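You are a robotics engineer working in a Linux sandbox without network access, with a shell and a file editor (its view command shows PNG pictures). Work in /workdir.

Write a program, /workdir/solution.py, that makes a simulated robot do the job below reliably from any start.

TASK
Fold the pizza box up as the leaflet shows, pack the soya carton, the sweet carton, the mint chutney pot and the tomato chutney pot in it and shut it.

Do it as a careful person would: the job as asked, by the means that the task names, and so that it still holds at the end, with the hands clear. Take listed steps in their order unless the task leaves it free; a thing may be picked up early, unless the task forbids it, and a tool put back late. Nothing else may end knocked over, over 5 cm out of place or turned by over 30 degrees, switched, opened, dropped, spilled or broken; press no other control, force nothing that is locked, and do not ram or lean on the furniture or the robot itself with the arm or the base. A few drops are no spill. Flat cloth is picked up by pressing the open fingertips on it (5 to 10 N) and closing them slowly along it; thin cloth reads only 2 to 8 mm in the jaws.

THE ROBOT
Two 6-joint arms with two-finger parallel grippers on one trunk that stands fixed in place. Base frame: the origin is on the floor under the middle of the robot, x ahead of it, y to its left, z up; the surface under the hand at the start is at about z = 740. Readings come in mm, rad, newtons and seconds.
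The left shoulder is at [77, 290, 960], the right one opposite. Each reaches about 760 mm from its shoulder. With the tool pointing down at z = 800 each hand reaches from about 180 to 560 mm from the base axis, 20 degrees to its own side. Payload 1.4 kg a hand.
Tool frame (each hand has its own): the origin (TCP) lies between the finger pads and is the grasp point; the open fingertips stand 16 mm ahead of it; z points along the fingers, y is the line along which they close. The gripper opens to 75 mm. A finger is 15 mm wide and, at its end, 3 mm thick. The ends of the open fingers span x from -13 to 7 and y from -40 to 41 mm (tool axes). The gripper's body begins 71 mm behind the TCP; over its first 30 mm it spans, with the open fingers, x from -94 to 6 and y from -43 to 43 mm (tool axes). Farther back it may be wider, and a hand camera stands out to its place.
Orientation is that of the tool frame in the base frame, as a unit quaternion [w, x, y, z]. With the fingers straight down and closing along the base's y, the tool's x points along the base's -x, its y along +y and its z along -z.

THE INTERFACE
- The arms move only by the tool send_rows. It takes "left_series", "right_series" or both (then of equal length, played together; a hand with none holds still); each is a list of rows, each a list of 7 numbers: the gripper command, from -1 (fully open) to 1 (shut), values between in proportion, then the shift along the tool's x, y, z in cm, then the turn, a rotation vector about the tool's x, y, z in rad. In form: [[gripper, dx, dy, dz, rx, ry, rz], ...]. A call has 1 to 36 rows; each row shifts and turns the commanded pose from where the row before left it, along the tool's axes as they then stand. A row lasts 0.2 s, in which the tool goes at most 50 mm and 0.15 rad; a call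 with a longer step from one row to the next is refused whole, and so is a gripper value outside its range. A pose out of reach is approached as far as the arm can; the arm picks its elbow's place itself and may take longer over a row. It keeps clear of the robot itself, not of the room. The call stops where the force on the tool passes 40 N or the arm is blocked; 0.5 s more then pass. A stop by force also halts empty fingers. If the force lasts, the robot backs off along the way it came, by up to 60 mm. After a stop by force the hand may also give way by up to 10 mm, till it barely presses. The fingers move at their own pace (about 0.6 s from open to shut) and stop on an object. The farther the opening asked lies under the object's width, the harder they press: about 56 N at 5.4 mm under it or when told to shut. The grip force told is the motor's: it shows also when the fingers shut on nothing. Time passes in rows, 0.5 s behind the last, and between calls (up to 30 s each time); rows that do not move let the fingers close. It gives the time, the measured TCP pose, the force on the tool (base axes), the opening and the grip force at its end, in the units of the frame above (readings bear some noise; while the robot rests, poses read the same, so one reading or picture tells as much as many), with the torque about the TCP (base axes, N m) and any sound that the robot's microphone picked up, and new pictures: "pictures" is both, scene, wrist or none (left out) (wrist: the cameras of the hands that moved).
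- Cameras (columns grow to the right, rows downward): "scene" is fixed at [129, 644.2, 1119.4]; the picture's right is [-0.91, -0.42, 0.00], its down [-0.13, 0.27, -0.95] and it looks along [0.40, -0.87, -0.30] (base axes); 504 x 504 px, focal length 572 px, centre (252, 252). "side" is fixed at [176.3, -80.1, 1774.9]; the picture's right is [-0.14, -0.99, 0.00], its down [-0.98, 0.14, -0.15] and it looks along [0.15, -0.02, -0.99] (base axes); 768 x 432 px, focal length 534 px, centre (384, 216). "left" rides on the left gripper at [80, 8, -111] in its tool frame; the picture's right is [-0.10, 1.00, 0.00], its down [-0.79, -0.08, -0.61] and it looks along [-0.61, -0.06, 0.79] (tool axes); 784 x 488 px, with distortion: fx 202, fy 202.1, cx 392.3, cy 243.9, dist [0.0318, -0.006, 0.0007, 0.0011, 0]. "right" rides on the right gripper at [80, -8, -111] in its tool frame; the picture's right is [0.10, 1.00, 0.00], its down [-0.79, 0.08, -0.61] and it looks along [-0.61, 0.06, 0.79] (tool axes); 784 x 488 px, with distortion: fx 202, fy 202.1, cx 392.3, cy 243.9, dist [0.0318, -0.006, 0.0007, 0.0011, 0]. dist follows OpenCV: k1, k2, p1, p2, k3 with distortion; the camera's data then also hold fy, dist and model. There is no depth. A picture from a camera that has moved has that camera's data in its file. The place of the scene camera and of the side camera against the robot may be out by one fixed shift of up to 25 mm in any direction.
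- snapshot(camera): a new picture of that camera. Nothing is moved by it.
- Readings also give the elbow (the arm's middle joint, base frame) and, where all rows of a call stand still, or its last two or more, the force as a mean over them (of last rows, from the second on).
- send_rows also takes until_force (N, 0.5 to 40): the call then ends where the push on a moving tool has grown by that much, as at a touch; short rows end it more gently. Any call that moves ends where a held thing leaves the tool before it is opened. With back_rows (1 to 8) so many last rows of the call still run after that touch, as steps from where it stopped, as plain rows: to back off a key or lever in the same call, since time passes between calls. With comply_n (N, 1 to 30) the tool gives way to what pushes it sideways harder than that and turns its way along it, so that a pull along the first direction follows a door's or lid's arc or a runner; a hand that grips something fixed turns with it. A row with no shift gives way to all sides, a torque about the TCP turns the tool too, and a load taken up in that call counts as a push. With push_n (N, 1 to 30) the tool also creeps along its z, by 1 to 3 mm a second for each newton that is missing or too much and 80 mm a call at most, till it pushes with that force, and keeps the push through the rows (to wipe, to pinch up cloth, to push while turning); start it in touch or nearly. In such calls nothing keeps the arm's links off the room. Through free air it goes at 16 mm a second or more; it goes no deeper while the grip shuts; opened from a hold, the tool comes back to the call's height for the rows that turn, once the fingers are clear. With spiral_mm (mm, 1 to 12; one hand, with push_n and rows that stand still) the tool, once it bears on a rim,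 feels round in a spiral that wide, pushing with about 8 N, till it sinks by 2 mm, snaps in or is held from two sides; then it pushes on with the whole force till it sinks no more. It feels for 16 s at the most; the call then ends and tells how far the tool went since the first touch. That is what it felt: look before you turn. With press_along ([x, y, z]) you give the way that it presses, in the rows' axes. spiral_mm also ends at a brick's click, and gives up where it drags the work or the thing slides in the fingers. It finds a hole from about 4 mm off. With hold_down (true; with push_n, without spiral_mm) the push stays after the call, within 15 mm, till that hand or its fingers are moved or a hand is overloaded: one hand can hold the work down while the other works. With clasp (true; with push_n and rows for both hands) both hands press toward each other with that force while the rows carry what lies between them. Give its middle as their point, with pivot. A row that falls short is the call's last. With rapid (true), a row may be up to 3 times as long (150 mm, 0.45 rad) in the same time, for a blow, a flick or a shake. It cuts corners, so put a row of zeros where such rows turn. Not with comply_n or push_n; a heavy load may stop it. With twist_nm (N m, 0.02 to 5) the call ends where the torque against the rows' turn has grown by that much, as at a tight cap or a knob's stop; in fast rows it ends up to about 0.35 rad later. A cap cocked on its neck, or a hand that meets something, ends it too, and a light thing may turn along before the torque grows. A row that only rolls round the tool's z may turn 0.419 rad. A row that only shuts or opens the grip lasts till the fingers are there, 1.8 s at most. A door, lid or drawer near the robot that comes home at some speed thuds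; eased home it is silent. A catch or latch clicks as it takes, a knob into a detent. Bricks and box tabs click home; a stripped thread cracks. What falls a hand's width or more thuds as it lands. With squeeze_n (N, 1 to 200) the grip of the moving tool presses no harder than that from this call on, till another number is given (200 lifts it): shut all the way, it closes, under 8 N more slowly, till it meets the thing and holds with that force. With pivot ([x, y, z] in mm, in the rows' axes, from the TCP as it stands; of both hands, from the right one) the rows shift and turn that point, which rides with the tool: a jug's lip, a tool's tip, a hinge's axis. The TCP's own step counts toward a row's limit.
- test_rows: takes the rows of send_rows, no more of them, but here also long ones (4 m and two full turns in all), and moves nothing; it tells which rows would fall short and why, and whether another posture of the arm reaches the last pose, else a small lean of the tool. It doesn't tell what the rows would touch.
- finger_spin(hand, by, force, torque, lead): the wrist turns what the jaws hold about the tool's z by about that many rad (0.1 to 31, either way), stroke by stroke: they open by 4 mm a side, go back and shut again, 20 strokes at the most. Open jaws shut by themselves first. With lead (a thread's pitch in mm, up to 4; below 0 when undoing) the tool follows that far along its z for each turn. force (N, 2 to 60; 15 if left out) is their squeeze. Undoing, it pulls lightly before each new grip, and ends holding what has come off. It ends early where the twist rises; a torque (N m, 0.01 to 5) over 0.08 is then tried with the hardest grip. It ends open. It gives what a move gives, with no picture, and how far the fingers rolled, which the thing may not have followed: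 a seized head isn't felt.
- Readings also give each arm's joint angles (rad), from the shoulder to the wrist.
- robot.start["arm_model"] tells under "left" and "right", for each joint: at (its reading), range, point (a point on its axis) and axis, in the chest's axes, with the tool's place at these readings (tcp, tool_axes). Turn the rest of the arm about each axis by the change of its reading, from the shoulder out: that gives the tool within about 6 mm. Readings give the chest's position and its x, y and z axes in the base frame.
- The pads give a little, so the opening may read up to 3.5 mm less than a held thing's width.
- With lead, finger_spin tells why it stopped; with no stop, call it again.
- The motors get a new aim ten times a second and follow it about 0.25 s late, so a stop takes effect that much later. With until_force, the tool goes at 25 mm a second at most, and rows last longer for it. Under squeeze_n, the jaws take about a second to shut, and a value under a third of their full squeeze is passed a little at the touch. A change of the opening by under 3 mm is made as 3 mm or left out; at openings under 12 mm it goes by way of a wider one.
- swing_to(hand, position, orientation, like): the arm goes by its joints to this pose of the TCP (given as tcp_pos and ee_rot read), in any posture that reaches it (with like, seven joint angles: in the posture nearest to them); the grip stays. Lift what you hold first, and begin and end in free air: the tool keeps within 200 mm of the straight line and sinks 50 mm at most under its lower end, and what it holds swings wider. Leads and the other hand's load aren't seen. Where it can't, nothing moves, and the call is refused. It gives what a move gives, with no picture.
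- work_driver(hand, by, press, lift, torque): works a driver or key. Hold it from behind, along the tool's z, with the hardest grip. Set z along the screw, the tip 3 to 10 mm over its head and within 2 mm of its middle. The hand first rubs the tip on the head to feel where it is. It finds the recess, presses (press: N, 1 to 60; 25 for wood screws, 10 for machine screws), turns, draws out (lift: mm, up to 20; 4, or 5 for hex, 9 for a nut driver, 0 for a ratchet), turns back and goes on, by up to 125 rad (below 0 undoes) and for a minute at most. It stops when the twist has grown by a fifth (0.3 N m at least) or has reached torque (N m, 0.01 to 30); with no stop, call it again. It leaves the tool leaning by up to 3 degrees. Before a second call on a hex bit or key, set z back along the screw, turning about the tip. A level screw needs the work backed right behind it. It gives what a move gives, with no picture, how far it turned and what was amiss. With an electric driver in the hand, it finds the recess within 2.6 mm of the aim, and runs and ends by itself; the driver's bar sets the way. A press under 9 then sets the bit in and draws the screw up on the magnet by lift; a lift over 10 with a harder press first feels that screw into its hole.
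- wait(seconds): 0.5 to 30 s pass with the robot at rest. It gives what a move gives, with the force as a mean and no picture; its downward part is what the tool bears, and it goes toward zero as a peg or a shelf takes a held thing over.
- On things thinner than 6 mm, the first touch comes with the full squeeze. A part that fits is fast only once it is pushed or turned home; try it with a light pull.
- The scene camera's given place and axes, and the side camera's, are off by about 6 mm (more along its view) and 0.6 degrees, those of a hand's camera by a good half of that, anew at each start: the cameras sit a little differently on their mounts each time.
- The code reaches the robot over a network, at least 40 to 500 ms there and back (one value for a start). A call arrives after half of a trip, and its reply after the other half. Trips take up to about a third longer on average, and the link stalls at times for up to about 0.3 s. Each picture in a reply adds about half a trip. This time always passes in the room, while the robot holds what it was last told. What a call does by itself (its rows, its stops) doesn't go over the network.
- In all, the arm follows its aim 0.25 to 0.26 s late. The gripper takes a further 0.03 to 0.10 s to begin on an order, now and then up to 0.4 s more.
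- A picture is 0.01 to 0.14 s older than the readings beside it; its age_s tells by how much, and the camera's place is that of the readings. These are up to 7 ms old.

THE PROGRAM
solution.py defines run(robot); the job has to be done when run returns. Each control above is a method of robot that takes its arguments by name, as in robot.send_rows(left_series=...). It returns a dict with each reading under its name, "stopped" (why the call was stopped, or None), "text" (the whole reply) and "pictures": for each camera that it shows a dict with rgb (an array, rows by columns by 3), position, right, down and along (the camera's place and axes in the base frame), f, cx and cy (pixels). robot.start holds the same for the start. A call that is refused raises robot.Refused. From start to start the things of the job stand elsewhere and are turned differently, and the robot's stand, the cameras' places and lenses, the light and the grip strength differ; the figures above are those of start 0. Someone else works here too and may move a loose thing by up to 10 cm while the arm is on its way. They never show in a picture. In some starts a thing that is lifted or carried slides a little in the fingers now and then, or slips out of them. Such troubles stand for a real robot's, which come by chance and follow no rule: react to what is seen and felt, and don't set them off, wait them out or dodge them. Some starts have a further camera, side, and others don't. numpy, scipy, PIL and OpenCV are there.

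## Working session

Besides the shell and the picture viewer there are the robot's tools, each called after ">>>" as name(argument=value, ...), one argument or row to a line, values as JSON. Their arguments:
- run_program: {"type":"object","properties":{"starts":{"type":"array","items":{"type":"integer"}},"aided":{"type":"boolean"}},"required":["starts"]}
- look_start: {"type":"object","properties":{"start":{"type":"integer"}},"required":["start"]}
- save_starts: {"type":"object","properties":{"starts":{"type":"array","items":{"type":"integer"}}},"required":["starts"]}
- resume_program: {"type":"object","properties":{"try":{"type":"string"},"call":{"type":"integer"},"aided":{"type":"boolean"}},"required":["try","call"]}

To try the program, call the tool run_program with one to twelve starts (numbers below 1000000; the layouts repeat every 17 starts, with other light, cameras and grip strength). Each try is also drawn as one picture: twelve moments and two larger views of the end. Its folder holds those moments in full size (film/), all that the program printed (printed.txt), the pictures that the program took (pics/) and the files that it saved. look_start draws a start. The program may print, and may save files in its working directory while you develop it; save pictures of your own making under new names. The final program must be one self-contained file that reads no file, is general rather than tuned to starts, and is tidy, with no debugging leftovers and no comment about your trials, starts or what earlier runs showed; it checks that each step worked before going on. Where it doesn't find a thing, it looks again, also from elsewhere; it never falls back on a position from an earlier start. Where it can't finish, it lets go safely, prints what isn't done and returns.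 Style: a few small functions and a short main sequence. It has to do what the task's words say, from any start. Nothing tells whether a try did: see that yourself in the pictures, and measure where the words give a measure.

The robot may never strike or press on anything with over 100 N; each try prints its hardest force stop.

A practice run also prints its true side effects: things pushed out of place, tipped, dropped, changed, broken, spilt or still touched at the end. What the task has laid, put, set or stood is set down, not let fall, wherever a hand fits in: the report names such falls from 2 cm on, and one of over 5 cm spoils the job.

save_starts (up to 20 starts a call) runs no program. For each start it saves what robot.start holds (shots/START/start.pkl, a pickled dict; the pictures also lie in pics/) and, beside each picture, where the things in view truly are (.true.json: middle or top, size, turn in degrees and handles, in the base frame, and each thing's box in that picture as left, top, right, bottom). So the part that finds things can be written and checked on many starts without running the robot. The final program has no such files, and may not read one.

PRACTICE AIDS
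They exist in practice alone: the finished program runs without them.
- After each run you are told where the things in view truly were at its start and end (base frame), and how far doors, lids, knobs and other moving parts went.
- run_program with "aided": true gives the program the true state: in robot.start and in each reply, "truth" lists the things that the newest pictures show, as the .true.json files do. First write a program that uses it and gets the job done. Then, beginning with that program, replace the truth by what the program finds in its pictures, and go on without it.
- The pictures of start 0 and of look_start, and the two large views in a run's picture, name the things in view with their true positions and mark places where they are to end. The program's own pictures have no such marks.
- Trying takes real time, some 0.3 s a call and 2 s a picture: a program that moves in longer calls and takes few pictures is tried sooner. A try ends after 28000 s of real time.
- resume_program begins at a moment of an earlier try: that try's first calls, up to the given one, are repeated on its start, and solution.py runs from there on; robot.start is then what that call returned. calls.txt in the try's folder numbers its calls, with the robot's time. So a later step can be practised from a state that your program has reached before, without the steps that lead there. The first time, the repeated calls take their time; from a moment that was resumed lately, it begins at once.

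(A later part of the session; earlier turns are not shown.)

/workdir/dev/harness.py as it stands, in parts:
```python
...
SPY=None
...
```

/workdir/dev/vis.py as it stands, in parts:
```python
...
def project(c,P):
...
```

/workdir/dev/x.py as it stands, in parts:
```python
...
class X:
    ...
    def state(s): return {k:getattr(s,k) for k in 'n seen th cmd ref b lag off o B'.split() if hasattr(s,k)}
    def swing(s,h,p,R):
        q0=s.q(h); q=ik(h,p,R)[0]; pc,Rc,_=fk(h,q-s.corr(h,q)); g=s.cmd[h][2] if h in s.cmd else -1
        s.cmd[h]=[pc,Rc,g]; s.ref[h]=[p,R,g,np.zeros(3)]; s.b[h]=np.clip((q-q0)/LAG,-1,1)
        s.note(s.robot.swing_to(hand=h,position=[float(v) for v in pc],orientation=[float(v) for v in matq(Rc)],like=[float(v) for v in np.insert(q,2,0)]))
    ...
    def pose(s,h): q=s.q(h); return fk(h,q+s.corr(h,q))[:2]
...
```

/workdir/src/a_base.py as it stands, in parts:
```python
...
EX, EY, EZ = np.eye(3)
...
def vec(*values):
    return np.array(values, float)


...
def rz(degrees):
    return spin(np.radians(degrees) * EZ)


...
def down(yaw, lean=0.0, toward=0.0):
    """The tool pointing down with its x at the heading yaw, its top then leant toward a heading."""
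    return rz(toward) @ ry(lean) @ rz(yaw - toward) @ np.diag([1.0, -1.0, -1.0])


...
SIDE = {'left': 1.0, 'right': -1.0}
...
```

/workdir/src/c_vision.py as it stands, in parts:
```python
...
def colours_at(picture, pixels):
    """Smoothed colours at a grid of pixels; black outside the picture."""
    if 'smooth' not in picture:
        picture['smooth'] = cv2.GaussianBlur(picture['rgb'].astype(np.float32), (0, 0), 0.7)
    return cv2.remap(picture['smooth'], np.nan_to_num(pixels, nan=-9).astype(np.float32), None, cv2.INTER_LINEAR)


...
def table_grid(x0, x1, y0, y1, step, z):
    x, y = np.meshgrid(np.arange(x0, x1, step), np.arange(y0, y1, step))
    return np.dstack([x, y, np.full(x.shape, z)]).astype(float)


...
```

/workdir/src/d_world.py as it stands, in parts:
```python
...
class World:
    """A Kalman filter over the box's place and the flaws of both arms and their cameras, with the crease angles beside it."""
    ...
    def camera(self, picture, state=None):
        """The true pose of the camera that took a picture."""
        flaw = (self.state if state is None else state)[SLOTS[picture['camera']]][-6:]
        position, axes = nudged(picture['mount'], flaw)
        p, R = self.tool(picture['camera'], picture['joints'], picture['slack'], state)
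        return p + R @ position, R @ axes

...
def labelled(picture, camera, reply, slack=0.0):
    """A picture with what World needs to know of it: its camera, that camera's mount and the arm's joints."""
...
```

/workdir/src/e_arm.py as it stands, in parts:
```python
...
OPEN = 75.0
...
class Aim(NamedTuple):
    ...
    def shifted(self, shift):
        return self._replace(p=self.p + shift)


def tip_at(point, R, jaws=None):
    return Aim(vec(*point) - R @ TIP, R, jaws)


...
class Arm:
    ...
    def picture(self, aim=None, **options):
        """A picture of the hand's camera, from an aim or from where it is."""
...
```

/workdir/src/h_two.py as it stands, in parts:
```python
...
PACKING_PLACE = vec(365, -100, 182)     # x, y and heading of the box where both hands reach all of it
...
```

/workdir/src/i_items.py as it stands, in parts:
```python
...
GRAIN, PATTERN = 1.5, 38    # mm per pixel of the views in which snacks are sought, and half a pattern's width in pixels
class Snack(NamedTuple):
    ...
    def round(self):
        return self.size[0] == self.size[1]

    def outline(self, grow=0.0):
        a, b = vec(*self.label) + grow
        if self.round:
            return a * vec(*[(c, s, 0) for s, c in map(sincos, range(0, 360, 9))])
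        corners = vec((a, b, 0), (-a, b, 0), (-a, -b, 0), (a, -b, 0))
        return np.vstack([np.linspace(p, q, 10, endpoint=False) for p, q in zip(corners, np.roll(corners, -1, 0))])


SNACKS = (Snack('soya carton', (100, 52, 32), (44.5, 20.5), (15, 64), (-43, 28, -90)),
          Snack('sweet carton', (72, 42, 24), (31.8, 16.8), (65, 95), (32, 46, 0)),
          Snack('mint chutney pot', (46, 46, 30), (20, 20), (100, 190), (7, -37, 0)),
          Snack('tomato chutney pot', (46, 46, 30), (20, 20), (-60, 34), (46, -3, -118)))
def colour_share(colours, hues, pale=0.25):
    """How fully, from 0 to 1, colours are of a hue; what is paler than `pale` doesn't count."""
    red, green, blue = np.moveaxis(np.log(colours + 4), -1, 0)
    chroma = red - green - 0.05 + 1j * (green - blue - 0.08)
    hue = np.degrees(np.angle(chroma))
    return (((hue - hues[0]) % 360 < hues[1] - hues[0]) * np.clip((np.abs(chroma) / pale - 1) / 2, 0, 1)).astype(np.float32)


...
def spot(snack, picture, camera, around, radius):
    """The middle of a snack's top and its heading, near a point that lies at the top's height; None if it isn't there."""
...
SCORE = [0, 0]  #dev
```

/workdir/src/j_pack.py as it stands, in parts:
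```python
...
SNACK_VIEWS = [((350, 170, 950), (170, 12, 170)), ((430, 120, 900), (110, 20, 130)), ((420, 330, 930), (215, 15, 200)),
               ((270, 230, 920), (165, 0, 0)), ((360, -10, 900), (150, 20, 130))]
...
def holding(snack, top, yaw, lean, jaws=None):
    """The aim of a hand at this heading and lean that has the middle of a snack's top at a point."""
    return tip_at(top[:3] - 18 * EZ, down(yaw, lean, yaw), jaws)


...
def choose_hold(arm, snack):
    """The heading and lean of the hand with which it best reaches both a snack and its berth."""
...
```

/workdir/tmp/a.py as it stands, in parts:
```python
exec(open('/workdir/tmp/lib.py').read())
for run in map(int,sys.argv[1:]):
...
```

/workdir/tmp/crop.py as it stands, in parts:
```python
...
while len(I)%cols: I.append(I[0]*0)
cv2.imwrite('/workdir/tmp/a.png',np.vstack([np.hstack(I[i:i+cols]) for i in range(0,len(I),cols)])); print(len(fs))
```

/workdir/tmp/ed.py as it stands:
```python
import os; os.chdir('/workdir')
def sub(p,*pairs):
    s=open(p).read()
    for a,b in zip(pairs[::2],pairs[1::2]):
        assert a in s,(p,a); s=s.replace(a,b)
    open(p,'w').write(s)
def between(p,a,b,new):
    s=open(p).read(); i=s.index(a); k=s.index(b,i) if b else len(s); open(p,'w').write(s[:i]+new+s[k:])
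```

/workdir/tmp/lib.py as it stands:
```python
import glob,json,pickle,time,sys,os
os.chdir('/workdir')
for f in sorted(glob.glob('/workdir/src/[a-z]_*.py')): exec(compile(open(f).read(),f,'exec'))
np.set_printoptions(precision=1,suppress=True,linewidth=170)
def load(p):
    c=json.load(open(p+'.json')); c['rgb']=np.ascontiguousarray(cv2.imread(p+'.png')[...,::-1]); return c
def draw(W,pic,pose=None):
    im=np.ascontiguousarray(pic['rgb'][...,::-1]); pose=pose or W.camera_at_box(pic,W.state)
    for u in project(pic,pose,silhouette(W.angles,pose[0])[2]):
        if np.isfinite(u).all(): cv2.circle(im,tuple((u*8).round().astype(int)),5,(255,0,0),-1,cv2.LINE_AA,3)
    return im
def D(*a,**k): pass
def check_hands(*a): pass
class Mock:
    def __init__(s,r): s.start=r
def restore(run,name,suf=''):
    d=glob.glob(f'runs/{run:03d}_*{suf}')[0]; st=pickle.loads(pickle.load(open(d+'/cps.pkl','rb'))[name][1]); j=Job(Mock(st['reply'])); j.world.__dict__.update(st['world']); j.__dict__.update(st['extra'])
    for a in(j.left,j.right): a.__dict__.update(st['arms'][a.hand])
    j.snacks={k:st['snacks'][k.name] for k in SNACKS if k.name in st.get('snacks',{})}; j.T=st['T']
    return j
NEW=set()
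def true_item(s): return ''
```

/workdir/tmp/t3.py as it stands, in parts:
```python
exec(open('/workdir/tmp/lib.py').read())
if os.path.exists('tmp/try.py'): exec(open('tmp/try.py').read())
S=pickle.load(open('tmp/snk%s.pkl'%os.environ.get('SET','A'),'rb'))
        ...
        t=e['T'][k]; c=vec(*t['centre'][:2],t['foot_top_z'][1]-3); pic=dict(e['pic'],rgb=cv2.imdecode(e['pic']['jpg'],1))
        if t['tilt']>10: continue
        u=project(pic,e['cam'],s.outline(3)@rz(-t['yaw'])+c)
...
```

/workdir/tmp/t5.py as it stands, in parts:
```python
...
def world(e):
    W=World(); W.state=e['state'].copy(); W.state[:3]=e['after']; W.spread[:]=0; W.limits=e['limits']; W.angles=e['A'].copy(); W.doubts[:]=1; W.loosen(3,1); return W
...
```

```bash
cd /workdir; cat > dev/x4.py <<'E'
def experiment(j):
    for arm in sorted((j.left,j.right),key=lambda arm:-SIDE[arm.hand]*arm.pose()[0][1]): arm.swing(arm.home)
    S=[]; arm=j.left
    def keep(fn,p): S.append(dict(fn=fn,n=SPY.n,pic={**{k:v for k,v in p.items() if k!='rgb'},'jpg':cv2.imencode('.png',p['rgb'])[1]},cam=j.world.camera(p),T=[SPY.T[s.name] for s in SNACKS]))
    for point,way in SNACK_VIEWS: keep('search',arm.picture(tip_at(point,down(*way),OPEN)))
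    for s in SNACKS[:2]:
        t=SPY.T[s.name]; j.snacks[s]=vec(*t['centre'][:2],t['foot_top_z'][1],t['yaw']%180); j.world.state[:3]=PACKING_PLACE
        keep('near',arm.picture(holding(s,j.snacks[s],*choose_hold(arm,s),OPEN).shifted(60*EZ)))
    pickle.dump(S,open('snk.pkl','wb'))
E
./mk x4; grep -h 'search\|measure sweet' runs/096_start*/printed.txt | head -0; for d in runs/096_*; do echo -n "${d#runs/096_}: "; grep -E 'measure (sweet|soya)' $d/printed.txt | sed -E 's/.*measure s(.).*(None|\]) (-?[0-9.]+) T.*/\1\3/' | tr '\n' ' '; echo; done
```

```text
start17: 
start19: o0.09 o0.45 o0.20 o0.68 w0.00 w0.51 w0.61 o0.66 w0.63 o0.67 w0.64 o0.64 w0.64 
start23: o0.10 o0.56 o0.60 o0.80 w0.00 w0.42 w0.79 o0.75 w0.72 o0.74 w0.77 o0.75 w0.78 
start24: 
start27: o0.05 o0.59 o0.43 o0.84 w0.00 w0.67 w0.60 o0.82 w0.81 o0.83 w0.79 o0.79 w0.75 
start28: o0.12 o0.56 o0.50 o0.83 w0.00 w0.74 w0.68 o0.83 w0.78 o0.84 w0.77 o0.81 w0.74 
start29: o0.05 o0.64 o0.50 o0.87 w0.00 w0.73 w0.55 o0.88 w0.78 o0.87 w0.79 o0.87 w0.78 
start30: o0.11 o0.59 o0.38 o0.85 w0.00 w0.67 w0.57 o0.82 w0.70 o0.82 w0.69 o0.85 w0.67 
start32: o0.12 o0.48 o0.29 o0.80 w0.00 w0.46 w0.38 o0.80 w0.73 o0.78 w0.73 w0.67 o0.79 w0.73 w0.68 o0.76 w0.67 w0.58 w0.42 o0.82 w0.78 o0.82 w0.58 
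start33: o0.08 o0.52 o0.44 o0.77 w0.00 w0.47 w0.46 o0.74 w0.67 o0.79 w0.67 o0.73 w0.70 
```

>>> run_program(
  starts=[17,24],
  aided=true,
)

```text
start 17: the program ran to its end; ended at 24 s after 9 calls; force stops 0; side effects: none; picture: runs/097_start17/film.png
truly, at the start (base frame, mm): pizza box middle [365.0, -182.0, 741.0], turned -157.0 degrees; soya carton middle [414.0, 111.0, 764.0], turned -84.0 degrees; pizza box inside top [366.0, -183.0, 743.0], turned -157.0 degrees; sweet carton middle [493.0, 119.0, 760.0], turned -84.0 degrees; mint chutney pot middle [262.0, 96.0, 763.0], turned -84.0 degrees; tomato chutney pot middle [337.0, 103.0, 763.0], turned -84.0 degrees; pizza box front wall middle [320.0, -74.0, 741.0], turned to -0.0 degrees (shut 90.0, open 0.0); pizza box wall top middle [309.0, -48.0, 741.0], turned to 0.0 degrees (shut 90.0, open 0.0); pizza box right front ear middle [217.0, -116.0, 742.0], turned to 0.0 degrees (shut 90.0, open 0.0); pizza box right side middle [262.0, -225.0, 741.0], turned to 0.0 degrees (shut 90.0, open 0.0); pizza box inner wall middle [299.0, -22.0, 741.0], turned to 0.0 degrees (shut 90.0, open 0.0); snack board middle [377.0, 107.0, 744.0], turned -84.0 degrees; pizza box left front ear middle [423.0, -30.0, 742.0], turned to -0.0 degrees (shut 90.0, open 0.0); pizza box left side middle [468.0, -139.0, 742.0], turned to -0.0 degrees (shut 90.0, open 0.0); pizza box back wall middle [410.0, -289.0, 742.0], turned to 0.3 degrees (shut 90.0, open 0.0); pizza box right back ear middle [307.0, -332.0, 742.0], turned to 0.0 degrees (shut 90.0, open 0.0)
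truly, at the end (base frame, mm): pizza box middle [365.0, -182.0, 741.0], turned -157.0 degrees; soya carton middle [414.0, 111.0, 764.0], turned -84.0 degrees; pizza box inside top [366.0, -183.0, 743.0], turned -157.0 degrees; sweet carton middle [493.0, 119.0, 760.0], turned -84.0 degrees; mint chutney pot middle [262.0, 96.0, 763.0], turned -84.0 degrees; tomato chutney pot middle [337.0, 103.0, 763.0], turned -84.0 degrees; snack board middle [377.0, 107.0, 744.0], turned -84.0 degrees; pizza box left front ear middle [423.0, -30.0, 742.0], turned to -0.0 degrees (shut 90.0, open 0.0); pizza box leaflet middle [699.0, 15.0, 873.0], turned -95.0 degrees; pizza box inner wall middle [299.0, -22.0, 741.0], turned to 0.0 degrees (shut 90.0, open 0.0); pizza box right lid wing middle [361.0, -434.0, 743.0], turned to -0.0 degrees (shut 90.0, open 0.0); pizza box right back ear middle [307.0, -332.0, 742.0], turned to 0.0 degrees (shut 90.0, open 0.0); pizza box wall top middle [309.0, -48.0, 741.0], turned to 0.0 degrees (shut 90.0, open 0.0); pizza box front wall middle [320.0, -74.0, 741.0], turned to -0.0 degrees (shut 90.0, open 0.0); pizza box left side middle [468.0, -139.0, 742.0], turned to -0.0 degrees (shut 90.0, open 0.0); pizza box right side middle [262.0, -225.0, 741.0], turned to 0.0 degrees (shut 90.0, open 0.0)
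truly, parts that move: pizza box front wall turns from 90 (shut) to 0 (open) degrees: -0 at the start, -0 to -0 on the way, -0 at the end; pizza box wall top turns from 90 (shut) to 0 (open) degrees: 0 at the start, 0 to 0 on the way, 0 at the end; pizza box right front ear turns from 90 (shut) to 0 (open) degrees: 0 at the start, 0 to 0 on the way, 0 at the end; pizza box right side turns from 90 (shut) to 0 (open) degrees: 0 at the start, 0 to 0 on the way, 0 at the end; pizza box inner wall turns from 90 (shut) to 0 (open) degrees: 0 at the start, 0 to 0 on the way, 0 at the end; pizza box left front ear turns from 90 (shut) to 0 (open) degrees: -0 at the start, -0 to -0 on the way, -0 at the end; pizza box left side turns from 90 (shut) to 0 (open) degrees: -0 at the start, -0 to -0 on the way, -0 at the end; pizza box back wall turns from 90 (shut) to 0 (open) degrees: 0.3 at the start, 0.3 to 0.3 on the way, 0.3 at the end

start 24: the program ran to its end; ended at 25 s after 9 calls; force stops 0; side effects: none; picture: runs/097_start24/film.png
truly, at the start (base frame, mm): pizza box middle [480.0, -217.0, 741.0], turned 163.0 degrees; soya carton middle [484.0, 93.0, 764.0], turned -85.0 degrees; pizza box inside top [479.0, -219.0, 743.0], turned 163.0 degrees; sweet carton middle [563.0, 100.0, 760.0], turned -85.0 degrees; mint chutney pot middle [332.0, 79.0, 763.0], turned -85.0 degrees; tomato chutney pot middle [406.0, 85.0, 763.0], turned -85.0 degrees; pizza box right side middle [373.0, -185.0, 741.0], turned to 0.0 degrees (shut 90.0, open 0.0); snack board middle [446.0, 89.0, 744.0], turned -85.0 degrees; pizza box right front ear middle [407.0, -72.0, 741.0], turned to -0.0 degrees (shut 90.0, open 0.0); pizza box right back ear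 middle [339.0, -296.0, 741.0], turned to 0.0 degrees (shut 90.0, open 0.0); pizza box front wall middle [513.0, -105.0, 741.0], turned to -0.0 degrees (shut 90.0, open 0.0); pizza box back wall middle [446.0, -329.0, 741.0], turned to -0.0 degrees (shut 90.0, open 0.0); pizza box wall top middle [522.0, -78.0, 741.0], turned to -0.0 degrees (shut 90.0, open 0.0); pizza box right lid wing middle [315.0, -409.0, 741.0], turned to 0.0 degrees (shut 90.0, open 0.0); pizza box inner wall middle [530.0, -51.0, 741.0], turned to 0.0 degrees (shut 90.0, open 0.0); pizza box lid middle [414.0, -436.0, 741.0], turned to 0.0 degrees (shut 90.0, open 0.0)
truly, at the end (base frame, mm): pizza box middle [480.0, -217.0, 741.0], turned 163.0 degrees; soya carton middle [484.0, 93.0, 764.0], turned -85.0 degrees; pizza box inside top [479.0, -219.0, 743.0], turned 163.0 degrees; sweet carton middle [563.0, 100.0, 760.0], turned -85.0 degrees; mint chutney pot middle [332.0, 79.0, 763.0], turned -85.0 degrees; tomato chutney pot middle [406.0, 85.0, 763.0], turned -85.0 degrees; snack board middle [446.0, 89.0, 744.0], turned -85.0 degrees; pizza box inner wall middle [530.0, -51.0, 741.0], turned to 0.0 degrees (shut 90.0, open 0.0); pizza box wall top middle [522.0, -78.0, 741.0], turned to -0.0 degrees (shut 90.0, open 0.0); pizza box leaflet middle [754.0, -39.0, 873.0], turned -97.0 degrees; pizza box front wall middle [513.0, -105.0, 741.0], turned to -0.0 degrees (shut 90.0, open 0.0); pizza box right lid wing middle [315.0, -409.0, 741.0], turned to 0.0 degrees (shut 90.0, open 0.0); pizza box right front ear middle [407.0, -72.0, 741.0], turned to -0.0 degrees (shut 90.0, open 0.0); pizza box left front ear middle [620.0, -137.0, 741.0], turned to -0.0 degrees (shut 90.0,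 open 0.0); pizza box right back ear middle [339.0, -296.0, 741.0], turned to 0.0 degrees (shut 90.0, open 0.0); pizza box lid middle [414.0, -436.0, 741.0], turned to 0.0 degrees (shut 90.0, open 0.0)
truly, parts that move: pizza box right side turns from 90 (shut) to 0 (open) degrees: 0 at the start, 0 to 0 on the way, 0 at the end; pizza box right front ear turns from 90 (shut) to 0 (open) degrees: -0 at the start, -0 to -0 on the way, -0 at the end; pizza box right back ear turns from 90 (shut) to 0 (open) degrees: 0 at the start, 0 to 0 on the way, 0 at the end; pizza box front wall turns from 90 (shut) to 0 (open) degrees: -0 at the start, -0 to -0 on the way, -0 at the end; pizza box back wall turns from 90 (shut) to 0 (open) degrees: -0 at the start, -0 to -0 on the way, -0 at the end; pizza box wall top turns from 90 (shut) to 0 (open) degrees: -0 at the start, -0 to -0 on the way, -0 at the end; pizza box right lid wing turns from 90 (shut) to 0 (open) degrees: 0 at the start, 0 to 0 on the way, 0 at the end; pizza box inner wall turns from 90 (shut) to 0 (open) degrees: 0 at the start, 0 to 0 on the way, 0 at the end
```

>>> save_starts(
  starts=[17,18,19,20,21,22,23,24,25,26,27,28,29,30,31,32,33,34,35,36],
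)

```text
shots/17: start.pkl, pics/000_scene.true.json, pics/000_right.true.json, pics/000_left.true.json, pics/000_side.true.json
shots/18: start.pkl, pics/000_scene.true.json, pics/000_right.true.json, pics/000_left.true.json, pics/000_side.true.json
shots/19: start.pkl, pics/000_scene.true.json, pics/000_right.true.json, pics/000_left.true.json, pics/000_side.true.json
shots/20: start.pkl, pics/000_scene.true.json, pics/000_right.true.json, pics/000_left.true.json, pics/000_side.true.json
shots/21: start.pkl, pics/000_scene.true.json, pics/000_right.true.json, pics/000_left.true.json, pics/000_side.true.json
shots/22: start.pkl, pics/000_scene.true.json, pics/000_right.true.json, pics/000_left.true.json, pics/000_side.true.json
shots/23: start.pkl, pics/000_scene.true.json, pics/000_right.true.json, pics/000_left.true.json, pics/000_side.true.json
shots/24: start.pkl, pics/000_scene.true.json, pics/000_right.true.json, pics/000_left.true.json, pics/000_side.true.json
shots/25: start.pkl, pics/000_scene.true.json, pics/000_right.true.json, pics/000_left.true.json, pics/000_side.true.json
shots/26: start.pkl, pics/000_scene.true.json, pics/000_right.true.json, pics/000_left.true.json, pics/000_side.true.json
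shots/27: start.pkl, pics/000_scene.true.json, pics/000_right.true.json, pics/000_left.true.json, pics/000_side.true.json
shots/28: start.pkl, pics/000_scene.true.json, pics/000_right.true.json, pics/000_left.true.json, pics/000_side.true.json
shots/29: start.pkl, pics/000_scene.true.json, pics/000_right.true.json, pics/000_left.true.json, pics/000_side.true.json
shots/30: start.pkl, pics/000_scene.true.json, pics/000_right.true.json, pics/000_left.true.json, pics/000_side.true.json
shots/31: start.pkl, pics/000_scene.true.json, pics/000_right.true.json, pics/000_left.true.json, pics/000_side.true.json
shots/32: start.pkl, pics/000_scene.true.json, pics/000_right.true.json, pics/000_left.true.json, pics/000_side.true.json
shots/33: start.pkl, pics/000_scene.true.json, pics/000_right.true.json, pics/000_left.true.json, pics/000_side.true.json
shots/34: start.pkl, pics/000_scene.true.json, pics/000_right.true.json, pics/000_left.true.json, pics/000_side.true.json
shots/35: start.pkl, pics/000_scene.true.json, pics/000_right.true.json, pics/000_left.true.json, pics/000_side.true.json
shots/36: start.pkl, pics/000_scene.true.json, pics/000_right.true.json, pics/000_left.true.json, pics/000_side.true.json
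```

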